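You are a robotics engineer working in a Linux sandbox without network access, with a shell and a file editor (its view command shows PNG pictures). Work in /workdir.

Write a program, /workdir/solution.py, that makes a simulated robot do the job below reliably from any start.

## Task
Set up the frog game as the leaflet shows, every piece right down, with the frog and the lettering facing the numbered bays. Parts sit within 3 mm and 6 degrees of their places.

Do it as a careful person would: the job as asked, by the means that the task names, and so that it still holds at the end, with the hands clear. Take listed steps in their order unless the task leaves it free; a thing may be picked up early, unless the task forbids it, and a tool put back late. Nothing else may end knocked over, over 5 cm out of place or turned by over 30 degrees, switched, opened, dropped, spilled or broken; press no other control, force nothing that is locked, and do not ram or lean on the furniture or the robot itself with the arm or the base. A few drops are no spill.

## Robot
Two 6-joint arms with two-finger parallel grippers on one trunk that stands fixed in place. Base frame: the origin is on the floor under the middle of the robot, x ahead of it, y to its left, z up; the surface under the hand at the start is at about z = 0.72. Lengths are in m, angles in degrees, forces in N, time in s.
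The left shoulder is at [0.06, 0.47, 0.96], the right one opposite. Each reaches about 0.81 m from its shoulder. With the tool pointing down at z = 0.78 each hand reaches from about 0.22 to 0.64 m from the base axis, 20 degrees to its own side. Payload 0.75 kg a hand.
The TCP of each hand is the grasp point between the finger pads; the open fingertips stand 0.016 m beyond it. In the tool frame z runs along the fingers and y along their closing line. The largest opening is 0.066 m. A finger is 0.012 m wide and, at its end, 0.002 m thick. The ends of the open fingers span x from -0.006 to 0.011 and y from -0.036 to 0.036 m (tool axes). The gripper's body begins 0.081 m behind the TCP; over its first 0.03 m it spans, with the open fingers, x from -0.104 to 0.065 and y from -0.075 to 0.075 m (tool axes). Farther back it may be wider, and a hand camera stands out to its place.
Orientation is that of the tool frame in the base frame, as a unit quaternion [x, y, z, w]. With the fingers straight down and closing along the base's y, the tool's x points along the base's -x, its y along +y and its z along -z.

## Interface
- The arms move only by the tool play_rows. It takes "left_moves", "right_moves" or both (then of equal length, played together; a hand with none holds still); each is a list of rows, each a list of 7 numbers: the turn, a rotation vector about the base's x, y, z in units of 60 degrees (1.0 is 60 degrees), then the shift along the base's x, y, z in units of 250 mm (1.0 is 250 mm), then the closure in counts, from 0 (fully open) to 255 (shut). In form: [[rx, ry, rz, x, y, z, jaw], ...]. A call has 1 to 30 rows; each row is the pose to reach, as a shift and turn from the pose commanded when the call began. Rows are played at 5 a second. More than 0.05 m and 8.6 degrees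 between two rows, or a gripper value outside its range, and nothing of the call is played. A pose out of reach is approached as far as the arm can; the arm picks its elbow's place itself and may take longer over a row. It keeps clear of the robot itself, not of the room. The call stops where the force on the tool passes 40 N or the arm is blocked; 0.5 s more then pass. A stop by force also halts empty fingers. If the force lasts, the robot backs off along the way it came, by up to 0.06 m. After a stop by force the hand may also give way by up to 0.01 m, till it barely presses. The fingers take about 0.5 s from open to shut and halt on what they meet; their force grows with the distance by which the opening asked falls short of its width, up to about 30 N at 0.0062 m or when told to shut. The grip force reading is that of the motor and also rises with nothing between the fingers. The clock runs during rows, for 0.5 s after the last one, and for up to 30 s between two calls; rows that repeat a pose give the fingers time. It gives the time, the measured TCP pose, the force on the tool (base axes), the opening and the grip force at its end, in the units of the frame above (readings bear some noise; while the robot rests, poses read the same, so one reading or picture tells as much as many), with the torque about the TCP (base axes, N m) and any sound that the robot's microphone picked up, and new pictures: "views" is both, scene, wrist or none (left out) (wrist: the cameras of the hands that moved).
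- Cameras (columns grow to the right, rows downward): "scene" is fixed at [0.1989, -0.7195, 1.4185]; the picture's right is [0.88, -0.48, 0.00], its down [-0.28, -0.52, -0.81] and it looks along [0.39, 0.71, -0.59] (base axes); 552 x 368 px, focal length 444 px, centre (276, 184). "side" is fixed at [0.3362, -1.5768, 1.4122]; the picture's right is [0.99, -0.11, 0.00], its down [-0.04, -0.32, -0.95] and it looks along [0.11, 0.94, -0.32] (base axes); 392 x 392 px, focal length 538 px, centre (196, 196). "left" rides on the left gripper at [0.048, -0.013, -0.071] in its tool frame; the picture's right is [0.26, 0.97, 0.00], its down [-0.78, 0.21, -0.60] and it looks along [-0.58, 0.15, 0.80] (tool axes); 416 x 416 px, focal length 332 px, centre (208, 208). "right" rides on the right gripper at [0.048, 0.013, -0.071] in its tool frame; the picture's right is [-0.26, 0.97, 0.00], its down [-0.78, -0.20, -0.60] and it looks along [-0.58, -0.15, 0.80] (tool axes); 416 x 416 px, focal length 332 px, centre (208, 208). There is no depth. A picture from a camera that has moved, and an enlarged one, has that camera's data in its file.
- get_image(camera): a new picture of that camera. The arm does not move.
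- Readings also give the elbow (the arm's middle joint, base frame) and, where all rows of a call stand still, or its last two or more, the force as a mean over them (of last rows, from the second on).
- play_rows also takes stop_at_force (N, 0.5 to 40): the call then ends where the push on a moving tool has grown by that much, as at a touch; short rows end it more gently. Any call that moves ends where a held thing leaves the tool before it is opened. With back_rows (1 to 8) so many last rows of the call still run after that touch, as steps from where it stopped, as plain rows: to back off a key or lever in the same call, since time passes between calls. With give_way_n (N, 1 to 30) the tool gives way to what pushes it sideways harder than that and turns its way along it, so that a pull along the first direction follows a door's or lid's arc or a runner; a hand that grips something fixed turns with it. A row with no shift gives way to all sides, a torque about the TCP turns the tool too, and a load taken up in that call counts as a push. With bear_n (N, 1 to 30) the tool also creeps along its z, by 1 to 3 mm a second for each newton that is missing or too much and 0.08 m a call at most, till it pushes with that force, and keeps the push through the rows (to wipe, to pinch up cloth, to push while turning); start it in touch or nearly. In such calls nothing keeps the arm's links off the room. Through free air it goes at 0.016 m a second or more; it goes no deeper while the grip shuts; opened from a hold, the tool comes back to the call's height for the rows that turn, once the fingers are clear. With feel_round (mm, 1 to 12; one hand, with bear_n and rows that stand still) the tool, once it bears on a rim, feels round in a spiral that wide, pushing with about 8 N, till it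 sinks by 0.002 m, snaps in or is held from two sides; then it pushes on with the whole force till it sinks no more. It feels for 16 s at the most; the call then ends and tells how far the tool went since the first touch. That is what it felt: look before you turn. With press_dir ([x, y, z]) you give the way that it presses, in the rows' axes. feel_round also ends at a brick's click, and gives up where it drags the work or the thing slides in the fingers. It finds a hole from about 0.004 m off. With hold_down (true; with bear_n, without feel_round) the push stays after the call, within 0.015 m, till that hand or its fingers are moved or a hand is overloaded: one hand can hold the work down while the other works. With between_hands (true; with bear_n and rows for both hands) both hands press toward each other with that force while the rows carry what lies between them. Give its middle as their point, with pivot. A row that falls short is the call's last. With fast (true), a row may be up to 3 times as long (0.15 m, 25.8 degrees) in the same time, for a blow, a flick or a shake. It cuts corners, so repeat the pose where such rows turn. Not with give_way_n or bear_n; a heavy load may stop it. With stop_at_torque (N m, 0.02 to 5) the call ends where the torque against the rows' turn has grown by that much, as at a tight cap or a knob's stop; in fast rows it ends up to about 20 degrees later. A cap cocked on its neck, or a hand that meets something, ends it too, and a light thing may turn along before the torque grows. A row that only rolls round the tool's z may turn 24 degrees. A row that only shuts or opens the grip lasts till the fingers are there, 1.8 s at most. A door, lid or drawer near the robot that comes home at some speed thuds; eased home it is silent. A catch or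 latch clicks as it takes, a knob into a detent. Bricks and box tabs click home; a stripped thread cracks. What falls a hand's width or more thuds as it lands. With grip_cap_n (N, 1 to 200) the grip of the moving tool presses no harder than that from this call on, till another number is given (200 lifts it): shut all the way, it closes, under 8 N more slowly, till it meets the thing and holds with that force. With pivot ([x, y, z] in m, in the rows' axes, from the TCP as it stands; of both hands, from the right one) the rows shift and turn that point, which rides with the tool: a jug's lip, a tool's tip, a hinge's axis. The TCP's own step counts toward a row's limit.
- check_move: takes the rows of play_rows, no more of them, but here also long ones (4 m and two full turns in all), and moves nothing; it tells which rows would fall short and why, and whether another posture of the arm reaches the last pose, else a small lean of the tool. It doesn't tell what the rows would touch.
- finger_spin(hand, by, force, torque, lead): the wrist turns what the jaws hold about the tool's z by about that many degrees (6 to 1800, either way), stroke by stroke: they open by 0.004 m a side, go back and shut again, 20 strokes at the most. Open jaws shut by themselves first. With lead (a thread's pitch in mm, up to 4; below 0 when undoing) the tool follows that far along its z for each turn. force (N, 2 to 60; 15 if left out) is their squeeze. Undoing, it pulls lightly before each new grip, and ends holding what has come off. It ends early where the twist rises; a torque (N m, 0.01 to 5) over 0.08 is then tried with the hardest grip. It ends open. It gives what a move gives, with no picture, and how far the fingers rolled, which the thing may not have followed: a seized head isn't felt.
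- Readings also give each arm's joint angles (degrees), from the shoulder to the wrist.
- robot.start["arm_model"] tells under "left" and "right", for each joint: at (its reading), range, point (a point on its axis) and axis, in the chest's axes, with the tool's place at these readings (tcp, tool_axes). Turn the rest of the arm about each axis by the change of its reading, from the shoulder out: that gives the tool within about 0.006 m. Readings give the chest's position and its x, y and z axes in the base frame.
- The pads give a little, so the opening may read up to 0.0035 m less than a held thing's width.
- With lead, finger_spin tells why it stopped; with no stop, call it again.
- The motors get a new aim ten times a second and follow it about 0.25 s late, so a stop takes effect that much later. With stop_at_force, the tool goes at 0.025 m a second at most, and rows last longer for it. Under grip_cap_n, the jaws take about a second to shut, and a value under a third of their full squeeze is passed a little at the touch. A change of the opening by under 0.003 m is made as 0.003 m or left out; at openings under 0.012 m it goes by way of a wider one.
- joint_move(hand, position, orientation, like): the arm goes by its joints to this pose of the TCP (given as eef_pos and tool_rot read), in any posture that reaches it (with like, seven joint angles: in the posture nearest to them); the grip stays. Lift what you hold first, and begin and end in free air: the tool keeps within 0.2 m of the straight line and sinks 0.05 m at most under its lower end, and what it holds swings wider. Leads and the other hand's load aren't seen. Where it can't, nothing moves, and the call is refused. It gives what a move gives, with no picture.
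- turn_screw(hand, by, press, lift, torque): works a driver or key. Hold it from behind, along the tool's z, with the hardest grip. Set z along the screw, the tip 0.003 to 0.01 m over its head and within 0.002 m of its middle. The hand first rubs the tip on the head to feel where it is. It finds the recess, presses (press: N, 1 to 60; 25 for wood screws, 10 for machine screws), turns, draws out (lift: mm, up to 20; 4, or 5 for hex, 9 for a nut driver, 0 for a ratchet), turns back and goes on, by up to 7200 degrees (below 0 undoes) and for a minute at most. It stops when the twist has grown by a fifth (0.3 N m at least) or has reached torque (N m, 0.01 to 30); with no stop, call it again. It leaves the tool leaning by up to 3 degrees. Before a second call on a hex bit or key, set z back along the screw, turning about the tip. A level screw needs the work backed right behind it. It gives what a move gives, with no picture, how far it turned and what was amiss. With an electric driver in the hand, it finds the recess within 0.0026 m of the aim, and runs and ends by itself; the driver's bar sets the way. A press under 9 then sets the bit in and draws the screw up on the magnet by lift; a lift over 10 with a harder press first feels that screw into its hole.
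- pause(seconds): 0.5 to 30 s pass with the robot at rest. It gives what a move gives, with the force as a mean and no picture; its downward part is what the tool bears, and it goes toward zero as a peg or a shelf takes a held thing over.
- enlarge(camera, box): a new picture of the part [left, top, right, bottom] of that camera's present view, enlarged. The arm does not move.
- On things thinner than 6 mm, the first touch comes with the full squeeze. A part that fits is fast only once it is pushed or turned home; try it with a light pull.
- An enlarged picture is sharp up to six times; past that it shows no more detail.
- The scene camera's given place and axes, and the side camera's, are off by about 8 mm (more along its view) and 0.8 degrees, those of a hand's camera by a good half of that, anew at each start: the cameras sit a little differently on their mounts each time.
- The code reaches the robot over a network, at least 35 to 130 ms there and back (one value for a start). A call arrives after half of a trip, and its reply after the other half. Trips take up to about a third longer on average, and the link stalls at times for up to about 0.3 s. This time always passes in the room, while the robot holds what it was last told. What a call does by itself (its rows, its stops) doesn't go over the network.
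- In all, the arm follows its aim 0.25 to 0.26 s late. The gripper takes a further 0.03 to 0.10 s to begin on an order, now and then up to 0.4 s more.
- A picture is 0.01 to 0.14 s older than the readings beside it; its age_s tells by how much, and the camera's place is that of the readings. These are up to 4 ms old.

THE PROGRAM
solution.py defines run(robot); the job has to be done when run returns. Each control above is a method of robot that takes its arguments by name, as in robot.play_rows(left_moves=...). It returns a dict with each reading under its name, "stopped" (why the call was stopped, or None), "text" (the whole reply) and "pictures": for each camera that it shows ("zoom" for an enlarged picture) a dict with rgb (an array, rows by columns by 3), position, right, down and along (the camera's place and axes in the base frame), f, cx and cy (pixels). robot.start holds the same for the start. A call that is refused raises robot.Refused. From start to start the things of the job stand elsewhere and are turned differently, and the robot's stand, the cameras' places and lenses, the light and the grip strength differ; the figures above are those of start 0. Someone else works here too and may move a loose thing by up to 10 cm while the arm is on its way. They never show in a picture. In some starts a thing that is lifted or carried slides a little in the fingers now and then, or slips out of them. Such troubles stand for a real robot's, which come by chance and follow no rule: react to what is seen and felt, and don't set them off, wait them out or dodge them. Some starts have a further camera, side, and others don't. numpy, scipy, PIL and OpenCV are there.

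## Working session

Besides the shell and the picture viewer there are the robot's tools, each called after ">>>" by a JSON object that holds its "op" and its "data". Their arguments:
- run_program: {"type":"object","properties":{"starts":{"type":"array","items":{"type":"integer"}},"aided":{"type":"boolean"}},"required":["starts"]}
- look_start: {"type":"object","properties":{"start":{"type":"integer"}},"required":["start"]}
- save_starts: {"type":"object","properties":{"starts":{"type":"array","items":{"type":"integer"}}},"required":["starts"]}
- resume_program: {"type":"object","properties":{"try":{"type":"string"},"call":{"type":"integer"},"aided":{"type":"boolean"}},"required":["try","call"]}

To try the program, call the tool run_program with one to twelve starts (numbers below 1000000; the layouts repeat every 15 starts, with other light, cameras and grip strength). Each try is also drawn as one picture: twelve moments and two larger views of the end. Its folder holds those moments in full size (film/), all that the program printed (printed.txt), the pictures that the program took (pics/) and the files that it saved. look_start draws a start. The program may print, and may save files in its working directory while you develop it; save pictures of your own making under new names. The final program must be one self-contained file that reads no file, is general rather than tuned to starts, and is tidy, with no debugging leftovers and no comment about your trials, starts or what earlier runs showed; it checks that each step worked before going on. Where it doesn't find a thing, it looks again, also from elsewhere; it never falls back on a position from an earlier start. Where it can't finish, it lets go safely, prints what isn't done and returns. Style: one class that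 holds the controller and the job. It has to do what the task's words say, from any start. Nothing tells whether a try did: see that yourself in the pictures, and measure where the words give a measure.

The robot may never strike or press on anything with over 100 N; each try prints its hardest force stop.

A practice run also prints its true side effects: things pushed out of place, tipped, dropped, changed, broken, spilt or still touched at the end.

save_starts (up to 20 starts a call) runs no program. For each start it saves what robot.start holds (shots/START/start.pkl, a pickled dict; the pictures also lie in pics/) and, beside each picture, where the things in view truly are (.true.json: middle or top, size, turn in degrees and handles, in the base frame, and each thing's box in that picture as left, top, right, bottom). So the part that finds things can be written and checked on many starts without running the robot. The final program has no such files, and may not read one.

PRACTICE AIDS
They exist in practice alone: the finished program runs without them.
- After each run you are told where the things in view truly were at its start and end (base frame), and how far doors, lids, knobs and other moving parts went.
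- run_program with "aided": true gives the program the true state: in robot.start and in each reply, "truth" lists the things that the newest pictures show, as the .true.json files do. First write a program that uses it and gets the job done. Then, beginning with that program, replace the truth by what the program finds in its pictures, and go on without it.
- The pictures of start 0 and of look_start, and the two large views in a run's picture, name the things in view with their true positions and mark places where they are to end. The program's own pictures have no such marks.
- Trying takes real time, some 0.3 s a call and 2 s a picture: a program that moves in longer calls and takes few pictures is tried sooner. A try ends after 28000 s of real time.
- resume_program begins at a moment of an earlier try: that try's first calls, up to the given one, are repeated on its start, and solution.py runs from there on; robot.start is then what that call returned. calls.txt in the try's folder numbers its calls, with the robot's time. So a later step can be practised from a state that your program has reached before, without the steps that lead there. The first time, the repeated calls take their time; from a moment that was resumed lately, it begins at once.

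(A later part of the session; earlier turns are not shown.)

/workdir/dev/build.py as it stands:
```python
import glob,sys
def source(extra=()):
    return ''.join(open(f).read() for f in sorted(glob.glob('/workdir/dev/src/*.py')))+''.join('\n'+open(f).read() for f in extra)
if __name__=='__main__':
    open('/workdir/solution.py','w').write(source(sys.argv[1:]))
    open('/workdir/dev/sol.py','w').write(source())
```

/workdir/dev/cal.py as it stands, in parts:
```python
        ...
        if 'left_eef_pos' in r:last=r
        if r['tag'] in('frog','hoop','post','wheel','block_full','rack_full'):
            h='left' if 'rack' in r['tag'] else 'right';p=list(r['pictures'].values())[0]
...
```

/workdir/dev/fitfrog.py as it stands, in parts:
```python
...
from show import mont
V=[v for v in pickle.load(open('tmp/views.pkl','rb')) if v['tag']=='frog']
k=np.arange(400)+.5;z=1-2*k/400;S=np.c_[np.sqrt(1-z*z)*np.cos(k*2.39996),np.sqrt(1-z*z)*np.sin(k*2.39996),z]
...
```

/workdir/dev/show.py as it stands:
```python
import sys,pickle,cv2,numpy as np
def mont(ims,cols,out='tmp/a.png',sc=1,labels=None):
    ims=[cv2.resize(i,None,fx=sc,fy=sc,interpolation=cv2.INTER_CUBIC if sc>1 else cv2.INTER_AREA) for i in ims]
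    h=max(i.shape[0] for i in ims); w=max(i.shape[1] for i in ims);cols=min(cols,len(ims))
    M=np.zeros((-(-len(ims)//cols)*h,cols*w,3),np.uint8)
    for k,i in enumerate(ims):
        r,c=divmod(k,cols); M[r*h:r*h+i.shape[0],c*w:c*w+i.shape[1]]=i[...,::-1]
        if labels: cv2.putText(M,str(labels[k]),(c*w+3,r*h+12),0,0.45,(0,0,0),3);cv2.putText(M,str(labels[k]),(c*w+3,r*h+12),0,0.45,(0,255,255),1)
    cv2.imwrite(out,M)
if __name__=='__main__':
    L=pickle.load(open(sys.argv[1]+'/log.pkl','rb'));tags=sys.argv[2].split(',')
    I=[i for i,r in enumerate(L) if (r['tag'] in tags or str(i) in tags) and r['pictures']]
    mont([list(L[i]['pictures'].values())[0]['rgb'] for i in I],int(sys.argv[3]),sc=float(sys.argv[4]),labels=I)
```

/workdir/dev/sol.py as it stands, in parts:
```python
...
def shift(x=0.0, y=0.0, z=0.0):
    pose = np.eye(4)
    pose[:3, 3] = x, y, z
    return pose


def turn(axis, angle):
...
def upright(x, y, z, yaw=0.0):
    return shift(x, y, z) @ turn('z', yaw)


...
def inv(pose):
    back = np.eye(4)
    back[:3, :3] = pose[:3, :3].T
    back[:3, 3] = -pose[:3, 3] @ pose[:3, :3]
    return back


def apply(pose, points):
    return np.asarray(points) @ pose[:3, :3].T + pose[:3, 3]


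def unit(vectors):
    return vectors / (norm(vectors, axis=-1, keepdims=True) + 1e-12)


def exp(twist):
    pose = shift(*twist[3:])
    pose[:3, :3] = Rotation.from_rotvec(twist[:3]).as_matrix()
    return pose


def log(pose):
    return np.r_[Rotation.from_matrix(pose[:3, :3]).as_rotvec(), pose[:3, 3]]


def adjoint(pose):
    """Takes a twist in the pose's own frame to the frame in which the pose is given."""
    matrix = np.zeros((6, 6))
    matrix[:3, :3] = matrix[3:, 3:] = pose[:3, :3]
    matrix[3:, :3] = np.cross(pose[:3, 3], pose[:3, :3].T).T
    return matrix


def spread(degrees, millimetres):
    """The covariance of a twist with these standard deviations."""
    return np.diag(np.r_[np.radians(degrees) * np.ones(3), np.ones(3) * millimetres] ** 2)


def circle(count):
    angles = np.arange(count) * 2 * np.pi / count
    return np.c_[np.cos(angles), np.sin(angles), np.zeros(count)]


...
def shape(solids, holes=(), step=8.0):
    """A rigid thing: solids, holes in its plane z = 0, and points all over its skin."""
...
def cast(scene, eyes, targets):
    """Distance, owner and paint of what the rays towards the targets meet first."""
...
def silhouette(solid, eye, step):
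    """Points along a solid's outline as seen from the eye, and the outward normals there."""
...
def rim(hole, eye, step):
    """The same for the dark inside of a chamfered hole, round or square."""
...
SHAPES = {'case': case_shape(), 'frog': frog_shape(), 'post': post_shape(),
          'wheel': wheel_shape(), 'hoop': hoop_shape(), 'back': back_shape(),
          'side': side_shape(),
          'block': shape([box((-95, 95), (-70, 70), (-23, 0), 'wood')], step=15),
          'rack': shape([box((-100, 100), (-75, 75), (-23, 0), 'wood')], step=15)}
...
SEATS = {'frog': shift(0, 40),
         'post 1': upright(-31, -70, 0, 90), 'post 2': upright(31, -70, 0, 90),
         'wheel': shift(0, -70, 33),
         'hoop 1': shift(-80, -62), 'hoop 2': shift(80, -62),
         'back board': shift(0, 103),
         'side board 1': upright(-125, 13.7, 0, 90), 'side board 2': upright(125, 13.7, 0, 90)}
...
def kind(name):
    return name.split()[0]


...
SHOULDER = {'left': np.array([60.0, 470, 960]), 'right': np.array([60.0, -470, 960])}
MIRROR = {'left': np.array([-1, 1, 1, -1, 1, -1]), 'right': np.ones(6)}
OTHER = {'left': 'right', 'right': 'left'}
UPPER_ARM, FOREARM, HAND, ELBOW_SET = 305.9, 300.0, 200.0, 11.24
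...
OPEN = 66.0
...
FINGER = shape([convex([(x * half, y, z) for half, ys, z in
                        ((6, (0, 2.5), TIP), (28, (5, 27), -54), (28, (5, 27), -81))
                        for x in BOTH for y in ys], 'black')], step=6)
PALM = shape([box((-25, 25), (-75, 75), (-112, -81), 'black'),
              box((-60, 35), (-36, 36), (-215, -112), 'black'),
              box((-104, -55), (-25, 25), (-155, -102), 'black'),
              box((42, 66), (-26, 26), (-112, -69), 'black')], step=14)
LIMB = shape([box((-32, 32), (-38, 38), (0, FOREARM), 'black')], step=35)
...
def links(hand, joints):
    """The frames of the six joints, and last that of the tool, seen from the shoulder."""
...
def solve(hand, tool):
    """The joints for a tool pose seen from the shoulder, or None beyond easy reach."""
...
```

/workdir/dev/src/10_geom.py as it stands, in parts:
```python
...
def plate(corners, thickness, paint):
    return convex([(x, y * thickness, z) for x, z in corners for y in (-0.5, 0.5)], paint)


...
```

```bash
cd /workdir && cat > dev/src/25_paint.py <<'E'
# ------------------------------------------------------------------------- pictures

# Paints that a picture does not tell apart from the one named.
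ALIKE = {'black': ('black', 'green'), 'green': ('green', 'black', 'frog'),
         'frog': ('frog', 'green'), 'red': ('red',), 'brass': ('brass', 'yellow'),
         'yellow': ('yellow', 'brass', 'wood'), 'wood': ('wood', 'brass', 'yellow')}


def ramp(values, low, high):
    return np.clip((values - low) / (high - low), 0, 1)


def paint_maps(rgb):
    """For each paint, how much every pixel looks like it, from 0 to 1."""
    logs = np.log(cv2.GaussianBlur(rgb, (0, 0), 0.6) + 12)
    red, green, blue = logs.transpose(2, 0, 1)
    light = logs.max(2)
    warm = ramp(red - green, -0.15, -0.03) * ramp(red - green, 0.95, 0.7)
    return {'red': ramp(red - green, 0.35, 0.85) * ramp(green - blue, 0.7, 0.35),
            'frog': ramp(green - red, -0.05, 0.25) * ramp(green - blue, 0.1, 0.5),
            'green': np.maximum(ramp(green - red, 0, 0.35) * ramp(green - blue, 0.9, 0.5),
                                0.6 * ramp(light, 4.4, 3.6)),
            'black': ramp(light, 5.2, 3.9) * ramp(np.abs(red - green), 0.9, 0.45),
            'brass': ramp(green - blue, 0.3, 1.1) * ramp(red - green, -0.2, -0.03),
            'yellow': ramp(green - blue, 0.15, 0.5) * warm,
            'wood': ramp(green - blue, 0.1, 0.3) * warm * ramp(light, 3.6, 4.4),
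            'hole': ramp(light, 5.45, 4.2)}


def view_of(picture):
    rgb = picture['rgb'].astype(np.float32)
    return Record(rgb=cv2.GaussianBlur(rgb, (0, 0), 0.7), paints=paint_maps(rgb), blurred={},
                  f=picture['f'], centre=np.array([picture['cx'], picture['cy']]) - 0.5,
                  size=np.array(rgb.shape[1::-1]))


def project(view, points):
    return points[..., :2] / np.maximum(points[..., 2:], 1) * view.f + view.centre


def sample(image, pixels):
    return cv2.remap(image, pixels.astype(np.float32), None, cv2.INTER_LINEAR,
                     borderMode=cv2.BORDER_REPLICATE)


def contrast(view, outline, poses, blur):
    """For each pose before the camera, how well the paints end at the outline."""
    rotations = poses[:, :3, :3].transpose(0, 2, 1)
    points = outline.points @ rotations + poses[:, None, :3, 3]
    aside = outline.normals @ rotations * (points[..., 2:] * (1.2 * blur + 0.5) / view.f)
    inner, outer = project(view, points - aside), project(view, points + aside)
    shown = ((inner > 0) & (inner < view.size)).all(2)
    total = np.zeros(len(poses))
    for paint in set(outline.paints):
        if (paint, blur) not in view.blurred:
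            view.blurred[paint, blur] = cv2.GaussianBlur(view.paints[paint], (0, 0), blur)
        image, mine = view.blurred[paint, blur], outline.paints == paint
        steps = sample(image, inner[:, mine]) - sample(image, outer[:, mine])
        total += (np.clip(steps, -0.1, 0.4) * shown[:, mine]).sum(1)
    return total / len(outline.paints)


def find_edges(view, pixels, normals, paints, reach):
    """How far along each normal its paint ends, in pixels; NaN where it does not."""
    steps = np.arange(-np.ceil(reach) - 3, np.ceil(reach) + 3.1, 0.5)
    lines = pixels[:, None] + normals[:, None] * steps[:, None]
    colours = sample(view.rgb, lines)
    painted = np.zeros(lines.shape[:2])
    for paint in set(paints):
        painted[paints == paint] = sample(view.paints[paint], lines[paints == paint])
    slope = norm(colours[:, 6:-4] - colours[:, 4:-6], axis=2)
    before, peak, after = slope[:, :-2], slope[:, 1:-1], slope[:, 2:]
    drop = painted[:, 1:-11] - painted[:, 11:-1]
    steps = steps[6:-6]
    merit = ((peak >= before) & (peak > after) & (peak > 5) & (drop > 0.2)) * (
        np.minimum(drop, 0.6) * peak ** 0.3 * np.exp(-0.7 * (steps / reach) ** 2))
    best = np.arange(len(merit)), merit.argmax(1)
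    curve = np.minimum(before[best] - 2 * peak[best] + after[best], -1e-6)
    found = steps[best[1]] + 0.25 * (before[best] - after[best]) / curve
    return np.where(merit[best] > 0, found, np.nan)


E
cat > dev/src/30_filter.py <<'E'
class FrogGame:
    """The controller and the job."""

    def __init__(self, robot):
        self.robot = robot
        self.random = np.random.default_rng(0)
        self.cov = np.zeros((0, 0))
        self.frames = {}
        self.arms = {}
        for hand in OTHER:
            self.add_arm(hand, robot.start)
        self.things = ['case', 'block', 'rack', *SEATS]
        self.known = set()
        for name in self.things:
            self.add_frame(name, None, np.eye(4), spread(0, 0))

    # ------------------------------------------------------------------- the filter

    def add_state(self, cov):
        slot = slice(len(self.cov), len(self.cov) + 6)
        self.cov = np.pad(self.cov, (0, 6))
        self.cov[slot, slot] = cov
        return slot

    def add_frame(self, name, parent, local, cov):
        self.frames[name] = Record(parent=parent, local=local, slot=self.add_state(cov))

    def add_arm(self, hand, start):
        read = np.delete(start[hand + '_joint angles'], 2)
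        slot = self.add_state(np.diag([1.2, 0.8, 0.8, 2.5, 2.5, 2.5]) ** 2)
        self.arms[hand] = Record(read=read, offsets=np.zeros(6), slot=slot, command=read,
                                 heading=np.zeros(6), gap=OPEN, jaw=0, force=np.zeros(3))
        picture = start['pictures'][hand]
        camera = shift(*np.array(picture['position']) * 1000 - SHOULDER[hand])
        axes = np.c_[picture['right'], picture['down'], picture['along']]
        camera[:3, :3] = Rotation.from_matrix(axes).as_matrix()
        self.arms[hand].lens = view_of(picture)
        self.add_frame(hand + ' base', None, shift(*SHOULDER[hand]), spread(0.45, 3))
        self.add_frame(hand, hand + ' base', np.eye(4), spread(0.12, 0.5))
        self.add_frame(hand + ' camera', hand, inv(links(hand, read)[-1]) @ camera, spread(0.4, 3.5))
        self.add_frame(hand + ' grip', hand, np.eye(4), spread(0.2, 0.5))

    def pose(self, name):
        if name is None:
            return np.eye(4)
        frame = self.frames[name]
        if name in self.arms:
            return self.tool_at(name, self.joints(name)) @ frame.local
        return self.pose(frame.parent) @ frame.local

    def joints(self, hand):
        return self.arms[hand].read + self.arms[hand].offsets

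    def tool_at(self, hand, joints):
        return self.pose(hand + ' base') @ links(hand, joints)[-1]

    def joints_for(self, hand, tool):
        return solve(hand, inv(self.pose(hand + ' base')) @ tool)

    def joint_twists(self, hand, joints):
        """The twist in the base frame that one degree of each joint makes."""
        base = self.pose(hand + ' base')
        twists = [adjoint(base @ frame)[:, axis]
                  for frame, axis in zip(links(hand, joints), (2, 1, 1, 2, 1, 2))]
        return np.transpose(twists) * np.radians(MIRROR[hand])

    def sensitivity(self, name):
        """How a frame moves, as a twist in the base frame, with the filter's state."""
        matrix = np.zeros((6, len(self.cov)))
        while name is not None:
            matrix[:, self.frames[name].slot] = adjoint(self.pose(name))
            if name in self.arms:
                matrix[:, self.arms[name].slot] = self.joint_twists(name, self.joints(name))
            name = self.frames[name].parent
        return matrix

    def relative(self, name, other):
        """The same, in the frame's own axes and as seen from another frame."""
        return adjoint(inv(self.pose(name))) @ (self.sensitivity(name) - self.sensitivity(other))

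    def correct(self, matrix, information, pull):
        """The Kalman update for a measurement of matrix @ state, in information form."""
        cross = self.cov @ matrix.T
        gain = cross @ np.linalg.inv(np.eye(6) + information @ matrix @ cross)
        change = gain @ pull
        self.cov = self.cov - gain @ information @ cross.T
        self.cov = (self.cov + self.cov.T) / 2
        for frame in self.frames.values():
            frame.local = frame.local @ exp(change[frame.slot])
        for arm in self.arms.values():
            arm.offsets = arm.offsets + change[arm.slot]

    def loosen(self, name, cov):
        slot = self.frames[name].slot
        self.cov[slot, slot] += cov

    def assume(self, name, parent, local, cov):
        """Forgets where a thing was and takes it to be at this pose in the parent."""
        frame = self.frames[name]
        frame.parent, frame.local = parent, local
        self.cov[frame.slot] = self.cov[:, frame.slot] = 0
        self.loosen(name, cov)
        self.known.add(name)

    def attach(self, name, parent):
        """Lets a thing ride with another frame from now on."""
        frame = self.frames[name]
        step = np.eye(len(self.cov))
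        step[frame.slot] = self.relative(name, parent)
        self.cov = step @ self.cov @ step.T
        frame.local, frame.parent = inv(self.pose(parent)) @ self.pose(name), parent

    def take_readings(self, reply):
        for hand, arm in self.arms.items():
            read = np.delete(reply[hand + '_joint angles'], 2)
            moved = norm(read - arm.read)
            arm.read, arm.gap = read, reply[hand + '_finger_gap'] * 1000
            arm.force = np.array(reply[hand + '_ft_force'])
            if moved:
                # What the calibration does not explain fades as the posture changes.
                frame, kept = self.frames[hand], 0.9 * np.exp(-moved / 20)
                frame.local = exp(log(frame.local) * kept)
                self.cov[frame.slot] *= kept
                self.cov[:, frame.slot] *= kept
                self.loosen(hand, spread(0.12, 0.5) * (1 - kept ** 2))
        return reply

    def family(self, name):
        """A thing and all that rides on it."""
        riders = [other for other in self.things
                  if other in self.known and self.frames[other].parent == name]
        return [name] + [member for rider in riders for member in self.family(rider)]

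    def arm_parts(self, hand, joints, gap):
        frames = [self.pose(hand + ' base') @ frame for frame in links(hand, joints)]
        parts = [(frames[1] @ turn('y', ELBOW_SET), LIMB), (frames[2], LIMB), (frames[-1], PALM)]
        parts += [(frames[-1] @ turn('z', side) @ shift(y=gap / 2), FINGER) for side in (0, 180)]
        return [(hand, pose, form) for pose, form in parts]

    def scene(self, without=()):
        """Name, pose and shape of all that is known to be there, the arms included."""
        scene = [(name, self.pose(name), SHAPES[kind(name)])
                 for name in self.things if name in self.known]
        for hand, arm in self.arms.items():
            scene += self.arm_parts(hand, self.joints(hand), arm.gap)
        return [item for item in scene if item[0] not in without]

E
cat > dev/src/40_track.py <<'E'
    # ----------------------------------------------------------------------- seeing

    def outline(self, view, camera, pose, members, scene, count=260):
        """The visible outline of things that ride on one pose, in that pose's frame."""
        eye = camera[:3, 3]
        pixel = norm(pose[:3, 3] - eye) / view.f
        placed = [(name, pose @ local, SHAPES[kind(name)]) for name, local in members]
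        pieces = []
        for name, place, form in placed:
            seen_from = apply(inv(place), eye)
            step = max(2.5 * pixel, norm(form.half) / 22)
            for solid in form.solids:
                if solid.paint in ALIKE and (name != 'case' or solid.paint == 'wood'):
                    pieces.append((name, place, solid.paint, *silhouette(solid, seen_from, step)))
            for hole in form.holes if seen_from[2] > 20 else ():
                pieces.append((name, place, 'hole', *rim(hole, seen_from, 4)))
        points = np.vstack([apply(place, spots) for _, place, _, spots, _ in pieces])
        normals = np.vstack([ways @ place[:3, :3].T for _, place, _, _, ways in pieces])
        sizes = [len(piece[3]) for piece in pieces]
        owners = np.repeat([piece[0] for piece in pieces], sizes)
        paints = np.repeat([piece[2] for piece in pieces], sizes)
        seen = apply(inv(camera), points)
        pixels = project(view, seen)
        keep = np.flatnonzero(((pixels > 4) & (pixels < view.size - 4)).all(1) & (seen[:, 2] > 30))

        scene = scene + placed
        distance = norm(points[keep] - eye, axis=1)
        aside = normals[keep] * np.maximum(2.5 * distance / view.f, 0.9)[:, None]
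        _, inner_owner, inner_paint = cast(scene, eye, points[keep] - 0.5 * unit(aside))
        depth, outer_owner, outer_paint = cast(scene, eye, points[keep] + aside)
        clear = (inner_paint == paints[keep]) & (depth > distance - 1.5 * norm(aside, axis=1))
        for paint, alike in ALIKE.items():
            clear &= (paints[keep] != paint) | ~np.isin(outer_paint, alike + ('vague',))
        clear = np.where(paints[keep] == 'hole', outer_owner == owners[keep], clear)
        keep = keep[clear & (inner_owner == owners[keep])]
        keep = keep[np.linspace(0, len(keep) - 1, min(count, len(keep))).astype(int)]
        return Record(points=apply(inv(pose), points[keep]), paints=paints[keep],
                      normals=normals[keep] @ pose[:3, :3], owners=owners[keep])

    @staticmethod
    def edge_rows(view, outline, seen):
        """The outline's pixels and normals, and how a twist moves it along those normals."""
        points = apply(seen, outline.points)
        pixels = project(view, points)
        across = outline.normals @ seen[:2, :3].T
        scale = view.f / np.maximum(points[:, 2], 1) / norm(across, axis=1)
        rows = np.c_[np.cross(outline.points, outline.normals), outline.normals] * scale[:, None]
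        return pixels, unit(across), rows

    def search(self, view, outline, seen, cov):
        """The twist, likely under this covariance, at which the outline fits best."""
        values, vectors = np.linalg.eigh(cov)
        root = vectors * np.sqrt(np.maximum(values, 0))
        effect = self.edge_rows(view, outline, seen)[2] @ root
        _, sizes, axes = np.linalg.svd(effect / np.sqrt(len(effect)), full_matrices=False)
        root = root @ axes.T
        widest = project(view, apply(seen, outline.points)).std(0).max() / 3
        blurs = [blur for blur in (16, 8, 4, 2, 1) if blur <= max(1, min(sizes[0] / 2, widest))]
        guesses = np.vstack([np.zeros(6), self.random.normal(size=(900, 6)) * 1.2])
        for blur in np.repeat(blurs, 2):
            twists = guesses @ root.T
            poses = np.tile(np.eye(4), (len(twists), 1, 1))
            poses[:, :3, :3] = Rotation.from_rotvec(twists[:, :3]).as_matrix()
            poses[:, :3, 3] = twists[:, 3:]
            merit = contrast(view, outline, seen @ poses, blur)
            best = guesses[np.argsort(-merit * np.exp(-0.006 * (guesses ** 2).sum(1)))[:20]]
            steps = self.random.normal(size=(12, 20, 6)) * np.minimum(0.35 * blur / (sizes + 1e-9), 0.4)
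            guesses = np.vstack([best, *(best + steps)])
        return root @ best[0]

    def align(self, view, camera, pose, members, cov):
        """Fits an outline to a picture, from a pose that is uncertain by this covariance."""
        scene = self.scene([name for name, _ in members])
        fit = Record(twist=np.zeros(6), score=0.0, count=0, matched=0)
        seen = inv(camera) @ pose
        outline = self.outline(view, camera, pose, members, scene, 130)
        if len(outline.points) < 12:
            return fit
        fit.count = len(outline.points)
        twist = self.search(view, outline, seen, cov)
        blunt = max(0.5, 0.2 * view.f / norm(seen[:3, 3]))
        for reach in (9, 6, 4.5, 3.5, 3):
            if reach in (9, 3.5):
                outline = self.outline(view, camera, pose @ exp(twist), members, scene)
                if len(outline.points) < 12:
                    return fit
            pixels, normals, rows = self.edge_rows(view, outline, seen @ exp(twist))
            offsets = find_edges(view, pixels, normals, outline.paints, reach * blunt + 1)
            found = ~np.isnan(offsets)
            rows = rows[found]
            aims = offsets[found] + rows @ twist
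            noise = blunt * np.where(outline.paints[found] == 'wood', 2, 1)
            for _ in range(4):
                weights = 1 / (noise ** 2 + (3 * (aims - rows @ twist) / reach) ** 2)
                fit.information, fit.pull = rows.T * weights @ rows, rows.T * weights @ aims
                twist = cov @ np.linalg.solve(np.eye(6) + fit.information @ cov, fit.pull)
        fit.twist, fit.count = twist, len(found)
        fit.matched = np.exp(-((aims - rows @ twist) / (3 * noise)) ** 2).sum()
        fit.score = fit.matched / fit.count
        return fit

E
cat > dev/fit.py <<'E'
import sys;sys.path.insert(0,'dev')
import build;open('dev/sol.py','w').write(build.source())
from sol import *
import sol,pickle,time
from show import mont
np.set_printoptions(suppress=True,linewidth=170,precision=2)
U=np.r_[[57.3]*3,1,1,1]
def game(s=0):
    return FrogGame(Record(start=pickle.load(open(f'shots/{s}/start.pkl','rb'))))
def draw(g,view,cam,pose,members,sc=2,im=None,scene=None):
    if im is None: im=cv2.resize(view.rgb.clip(0,255).astype('u1'),None,fx=sc,fy=sc,interpolation=cv2.INTER_CUBIC)
    o=g.outline(view,cam,pose,members,g.scene([n for n,_ in members]) if scene is None else scene)
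    if len(o.points):
        px,n,_=g.edge_rows(view,o,inv(cam)@pose);d=find_edges(view,px,n,o.paints,3)
        for p,e in zip(px,d): cv2.circle(im,tuple((((p+.5)*sc-.5)*8).astype(int)),9,(0,255,255) if abs(e)<1.5 else (255,0,255),-1,cv2.LINE_AA,3)
    return im
if __name__=='__main__':
    g=game();g.scene=lambda w=():[]
    V=pickle.load(open('tmp/views.pkl','rb'));ims=[];lab=[]
    P={'frog':('frog',shift(0,6,15)),'hoop':('hoop',shift(z=23)),'post':('post',upright(0,0,23,90)),'wheel':('wheel',shift(z=15)),'rack_full':('back',shift(0,55,23))}
    for tag in sys.argv[1:]:
      n,T=P[tag] if tag!='side' else ('side',shift(0,-55,23))
      for i,v in enumerate(V):
        if v['tag']==(tag if tag!='side' else 'rack_full'):
            view=view_of(v['pic']);t=time.time();m=[(n,np.eye(4))]
            f=g.align(view,v['T'],T,m,spread(.7,1.5));print(i,n,round(f.score,2),f.count,f.twist*U,round(time.time()-t,2))
            ims.append(draw(g,view,v['T'],T@exp(f.twist),m,1.2));lab.append(i)
    k=max(1,len(ims)//12);mont(ims[::k][:12],4,labels=lab[::k][:12])
E
python3 dev/fit.py hoop post wheel
```

```text
26 hoop 0.0 0 [0. 0. 0. 0. 0. 0.] 0.0
29 hoop 0.0 0 [0. 0. 0. 0. 0. 0.] 0.0
32 hoop 0.0 0 [0. 0. 0. 0. 0. 0.] 0.0
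35 hoop 0.0 0 [0. 0. 0. 0. 0. 0.] 0.0
80 hoop 0.0 0 [0. 0. 0. 0. 0. 0.] 0.0
83 hoop 0.0 0 [0. 0. 0. 0. 0. 0.] 0.0
86 hoop 0.0 0 [0. 0. 0. 0. 0. 0.] 0.0
89 hoop 0.0 0 [0. 0. 0. 0. 0. 0.] 0.0
27 post 0.0 0 [0. 0. 0. 0. 0. 0.] 0.0
30 post 0.0 0 [0. 0. 0. 0. 0. 0.] 0.0
33 post 0.0 0 [0. 0. 0. 0. 0. 0.] 0.0
36 post 0.0 0 [0. 0. 0. 0. 0. 0.] 0.0
81 post 0.0 0 [0. 0. 0. 0. 0. 0.] 0.0
84 post 0.0 0 [0. 0. 0. 0. 0. 0.] 0.0
87 post 0.0 0 [0. 0. 0. 0. 0. 0.] 0.0
90 post 0.0 0 [0. 0. 0. 0. 0. 0.] 0.0
28 wheel 0.0 0 [0. 0. 0. 0. 0. 0.] 0.0
31 wheel 0.0 0 [0. 0. 0. 0. 0. 0.] 0.0
34 wheel 0.0 0 [0. 0. 0. 0. 0. 0.] 0.0
37 wheel 0.0 0 [0. 0. 0. 0. 0. 0.] 0.0
82 wheel 0.0 0 [0. 0. 0. 0. 0. 0.] 0.0
85 wheel 0.0 0 [0. 0. 0. 0. 0. 0.] 0.0
88 wheel 0.0 0 [0. 0. 0. 0. 0. 0.] 0.0
91 wheel 0.0 0 [0. 0. 0. 0. 0. 0.] 0.0
```

View /workdir/tmp/a.png

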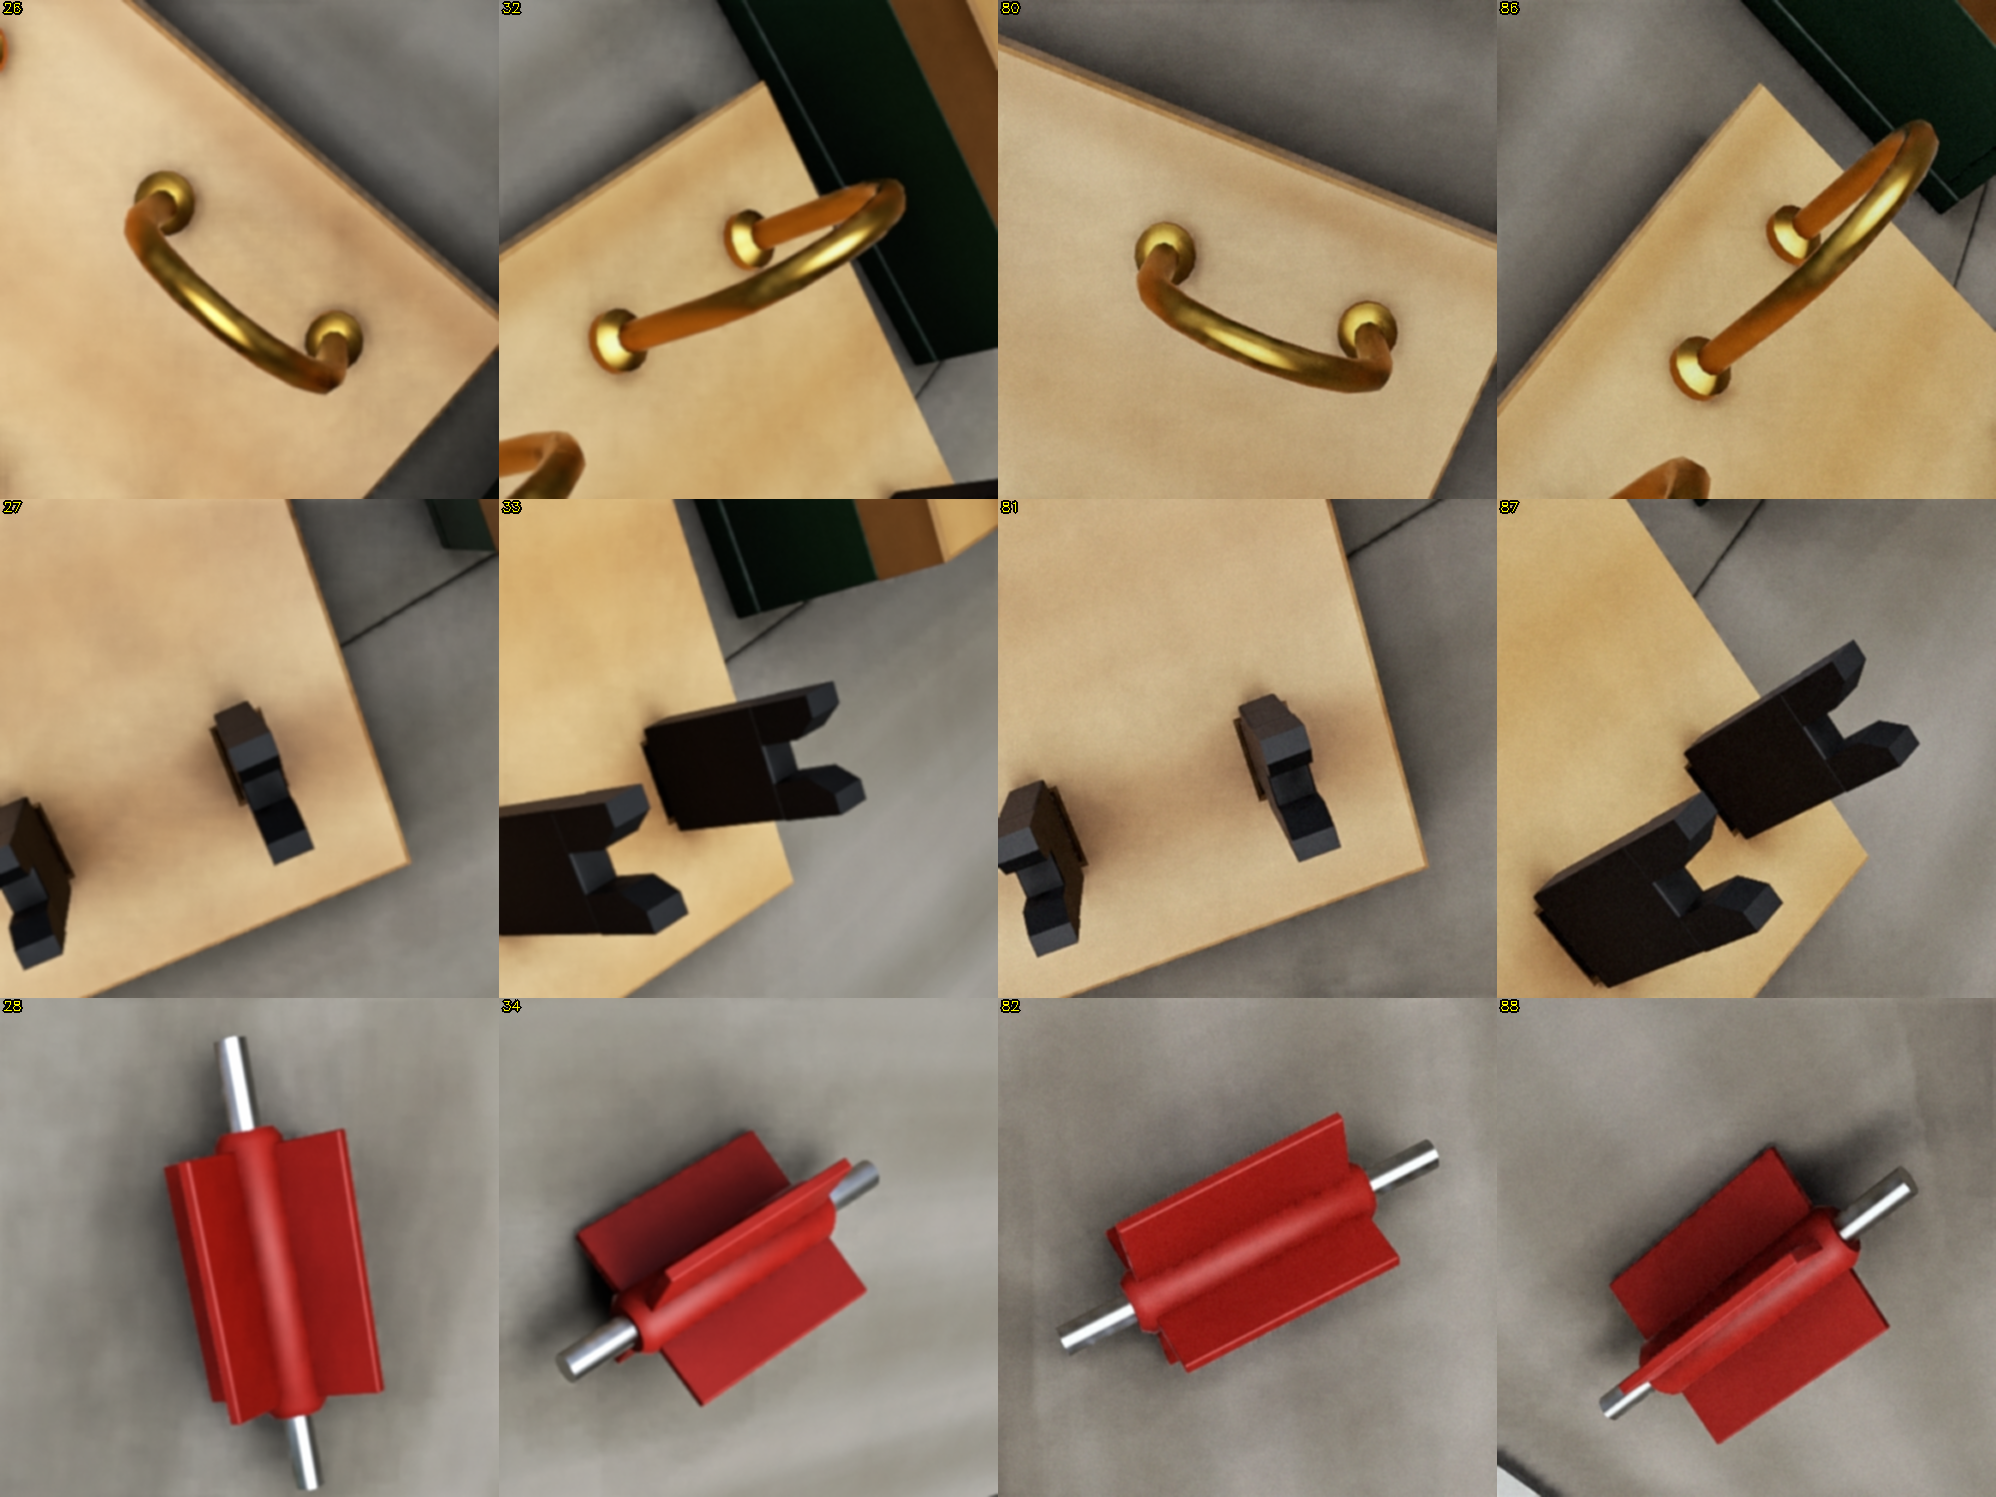

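```bash
cd /workdir && python3 - <<'E'
s=open('dev/fit.py').read()
open('dev/tools.py','w').write(s[:s.index("if __name__")])
E
cat > dev/fit.py <<'E'
from tools import *
from scipy.spatial import cKDTree
g=game();V=pickle.load(open('tmp/views.pkl','rb'))
for v in V: v['T'][:3,3]*=1000
def post(w,t,h,fl,n,n2,hk):
    horn=np.array([(n,fl),(w,fl),(w,h),(n2,h),(n,hk)]);return [box((-w,w),(-t,t),(0,fl),'black')]+[plate(horn*[s,1],2*t,'black') for s in BOTH]
def wheel(l,r,t,h0,h1,l0,l1):
    return [box((-l,l),(-r,r),(-t,t),'red',turn('x',45*s)) for s in BOTH]+[rod([(h0,-l0),(h1,-l1),(h1,l1),(h0,l0)],'red',turn('y',90)),rod([(3,-41),(3,41)],'vague',turn('y',90))]
def hoop(r,ra,R,zc,x,c,ch):
    S=[rod([(ra,-4.6),(ra,4.6)],'brass',shift(z=zc)@turn('y',-a)@shift(R)) for a in np.arange(11.25,180,22.5)]
    for s in BOTH:S+=[rod([(r,0),(r,zc)],'brass',shift(x*s)),rod([(c,0),(c,ch),(3.5,4)],'brass',shift(x*s))]
    return S
def side(a,b,h,x,l,t): return [plate([(a,0),(b,0),(b,h),(x,h),(a,l)],t,'red')]
def back(w,t,sl,s0,s1,*z):
    return [plate([(-w,0),(w,0)]+[(s*w*i/6,zz) for i,zz in enumerate(z) for s in BOTH],t,'green'),box((-sl,sl),(-t/2-.2,-4),(s0,s1),'yellow')]
P={'hoop':('hoop',shift(z=23),hoop,[3,3,21.6,31,22,6,2]),'post':('post',upright(0,0,23,90),post,[11,4,45,30,3.5,6,41]),'wheel':('wheel',shift(z=15),wheel,[22,20,1.2,4.5,5.7,26,24.5]),
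 'back':('rack_full',shift(0,55,23),back,[129.5,9,110,60,64]+[120-32*(i/6)**2 for i in range(7)]),'side':('rack_full',shift(0,-55,23),side,[-83.75,83.75,85,38.75,40,9])}
ims=[]
for n in sys.argv[1:]:
    tag,T,fn,x=P[n];x=np.array(x,float);x0=x.copy();W=[v for v in V if v['tag']==tag];m=[(n,np.eye(4))]
    sc=[('rack',shift(z=23),SHAPES['rack'])] if n!='wheel' else []
    if tag=='rack_full':sc+=[('side 2',shift(z=23),SHAPES['side']),('side',shift(0,-55,23),SHAPES['side']),('back',shift(0,55,23),SHAPES['back'])]
    g.scene=lambda w=():[s for s in sc if s[0] not in w]
    for v in W:v['view']=view_of(v['pic'])
    S=spread(.5,1)
    for it in range(4):
        SHAPES[n]=shape(fn(*x));alt=[fn(*(x+.2*e)) for e in np.eye(len(x))];H=np.eye(len(x))*.05;b=H@(x0-x);out=[]
        for v in W:
            f=g.align(v['view'],v['T'],T,m,S);v['P']=T@exp(f.twist);out.append(f.score)
            o=g.outline(v['view'],v['T'],v['P'],m,g.scene([n]))
            if len(o.points)<12:continue
            px,nr,A=g.edge_rows(v['view'],o,inv(v['T'])@v['P']);d=find_edges(v['view'],px,nr,o.paints,8-it);ok=~np.isnan(d);eye=apply(inv(v['P']),v['T'][:3,3]);B=[]
            for a in alt:
                Z=np.vstack([np.hstack(silhouette(s,eye,.1)) for s in a]);j=cKDTree(Z*[1,1,1,3,3,3]).query(np.c_[o.points,o.normals*3])[1];B.append(((Z[j,:3]-o.points)*A[:,3:]).sum(1))
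            J=np.c_[np.transpose(B),A][ok];d=d[ok];w=1/(1+(d/(4-it))**2);M=J.T*w@J;r=J.T*w@d;k=len(x);M[k:,k:]+=np.linalg.inv(S)*10;r[k:]-=10*np.linalg.solve(S,f.twist)
            K=M[:k,k:]@np.linalg.inv(M[k:,k:]);H+=M[:k,:k]-K@M[k:,:k];b+=r[:k]-K@r[k:]
        x+=np.linalg.solve(H,b)
    print(n,x,np.array(out))
    ims+=[draw(g,v['view'],v['T'],v['P'],m,1) for v in W[2::len(W)//2][:2]]
mont(ims,5,sc=.8)
E
python3 dev/fit.py hoop post wheel back side
```

```text
hoop [ 4.3   3.45 19.66 32.02 22.53  5.28  7.45] [0.43 0.2  0.34 0.25 0.45 0.39 0.4  0.35]
post [12.01  2.79 39.05 27.34 -0.49 13.87 41.43] [0.4  0.5  0.29 0.3  0.24 0.53 0.3  0.3 ]
wheel [21.2  22.79 -5.13  5.15 -8.33 25.99 22.23] [0.34 0.33 0.22 0.25 0.4  0.32 0.15 0.13]
back [144.4    9.88 110.    64.07  65.21 120.   119.11 116.44  96.89 105.78  81.06  76.03] [0.47 0.81 0.42 0.26 0.46 0.51 0.4  0.18 0.17 0.32 0.42 0.45 0.26 0.49 0.74 0.22 0.29 0.2 ]
side [-76.81  54.08  85.68  35.98  29.9   22.45] [0.42 0.34 0.48 0.25 0.53 0.01 0.52 0.32 0.38 0.28 0.26 0.56 0.43 0.42 0.5  0.56 0.   0.19]
```

View /workdir/tmp/a.png

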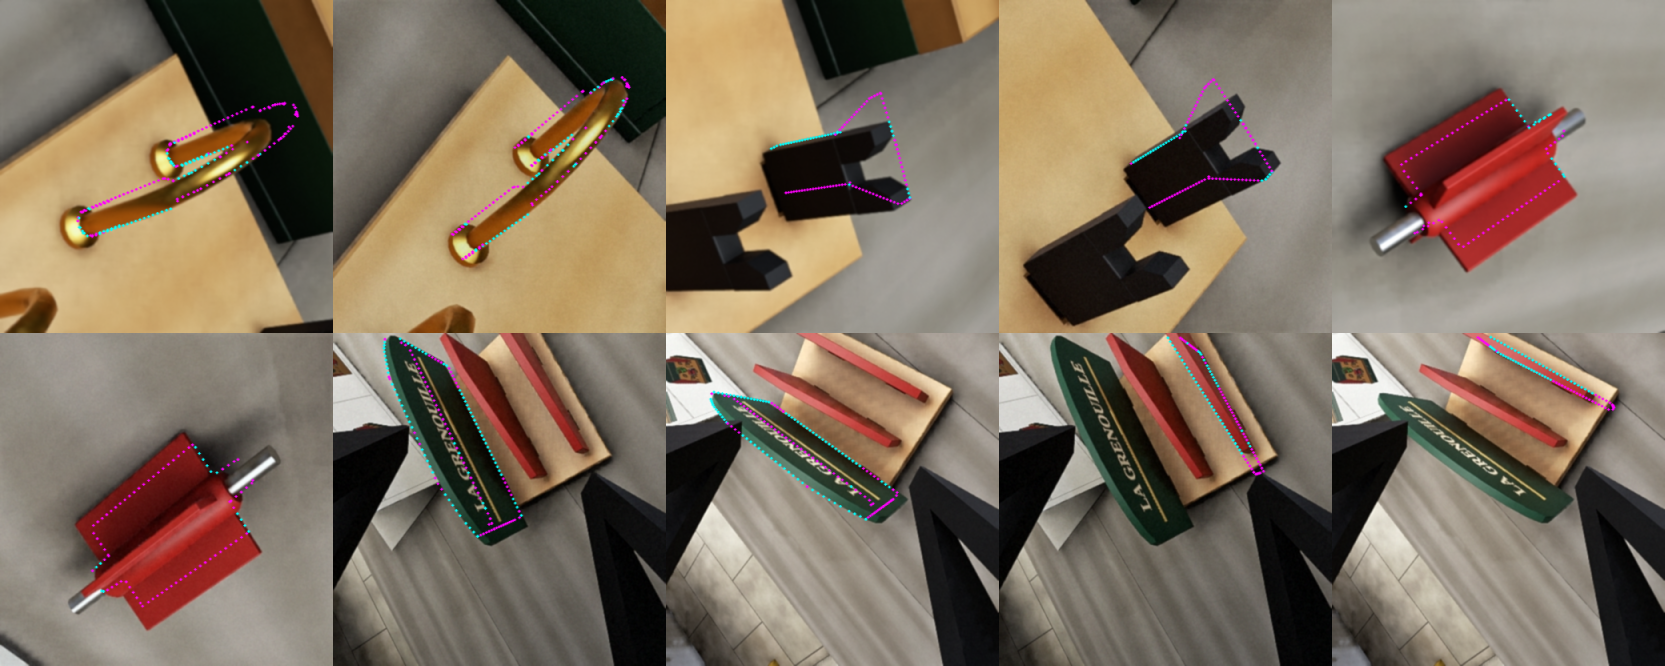

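```bash
cd /workdir && sed -i 's/\*A\[:,3:\]).sum(1))/*A[:,3:]).sum(1)\/.2)/' dev/fit.py && python3 dev/fit.py hoop post wheel back side
```

```text
hoop [ 2.87  2.89 21.45 30.2  21.99  6.11  3.01] [0.94 0.92 0.88 0.95 0.94 0.92 0.91 0.94]
post [10.75  3.91 46.24 31.71  3.66  7.05 41.2 ] [0.74 0.93 0.95 0.95 0.84 0.83 0.9  0.86]
wheel [22.91 19.87  1.03  5.02  6.3  25.91 24.18] [0.99 0.97 0.96 0.96 0.98 0.99 0.98 0.97]
back [129.19   8.51 110.47  57.21  62.06 119.69 119.2  117.71 115.15 110.79 104.35  90.51] [0.73 0.9  0.88 0.79 0.84 0.56 0.88 0.9  0.88 0.95 0.42 0.88 0.91 0.92 0.9  0.9  0.91 0.88]
side [-84.36  83.07  84.96  40.24  39.57   8.77] [0.87 0.93 0.96 0.92 0.92 0.92 0.97 0.85 0.9  0.86 0.92 0.94 0.91 0.89 0.92 0.87 0.85 0.92]
```

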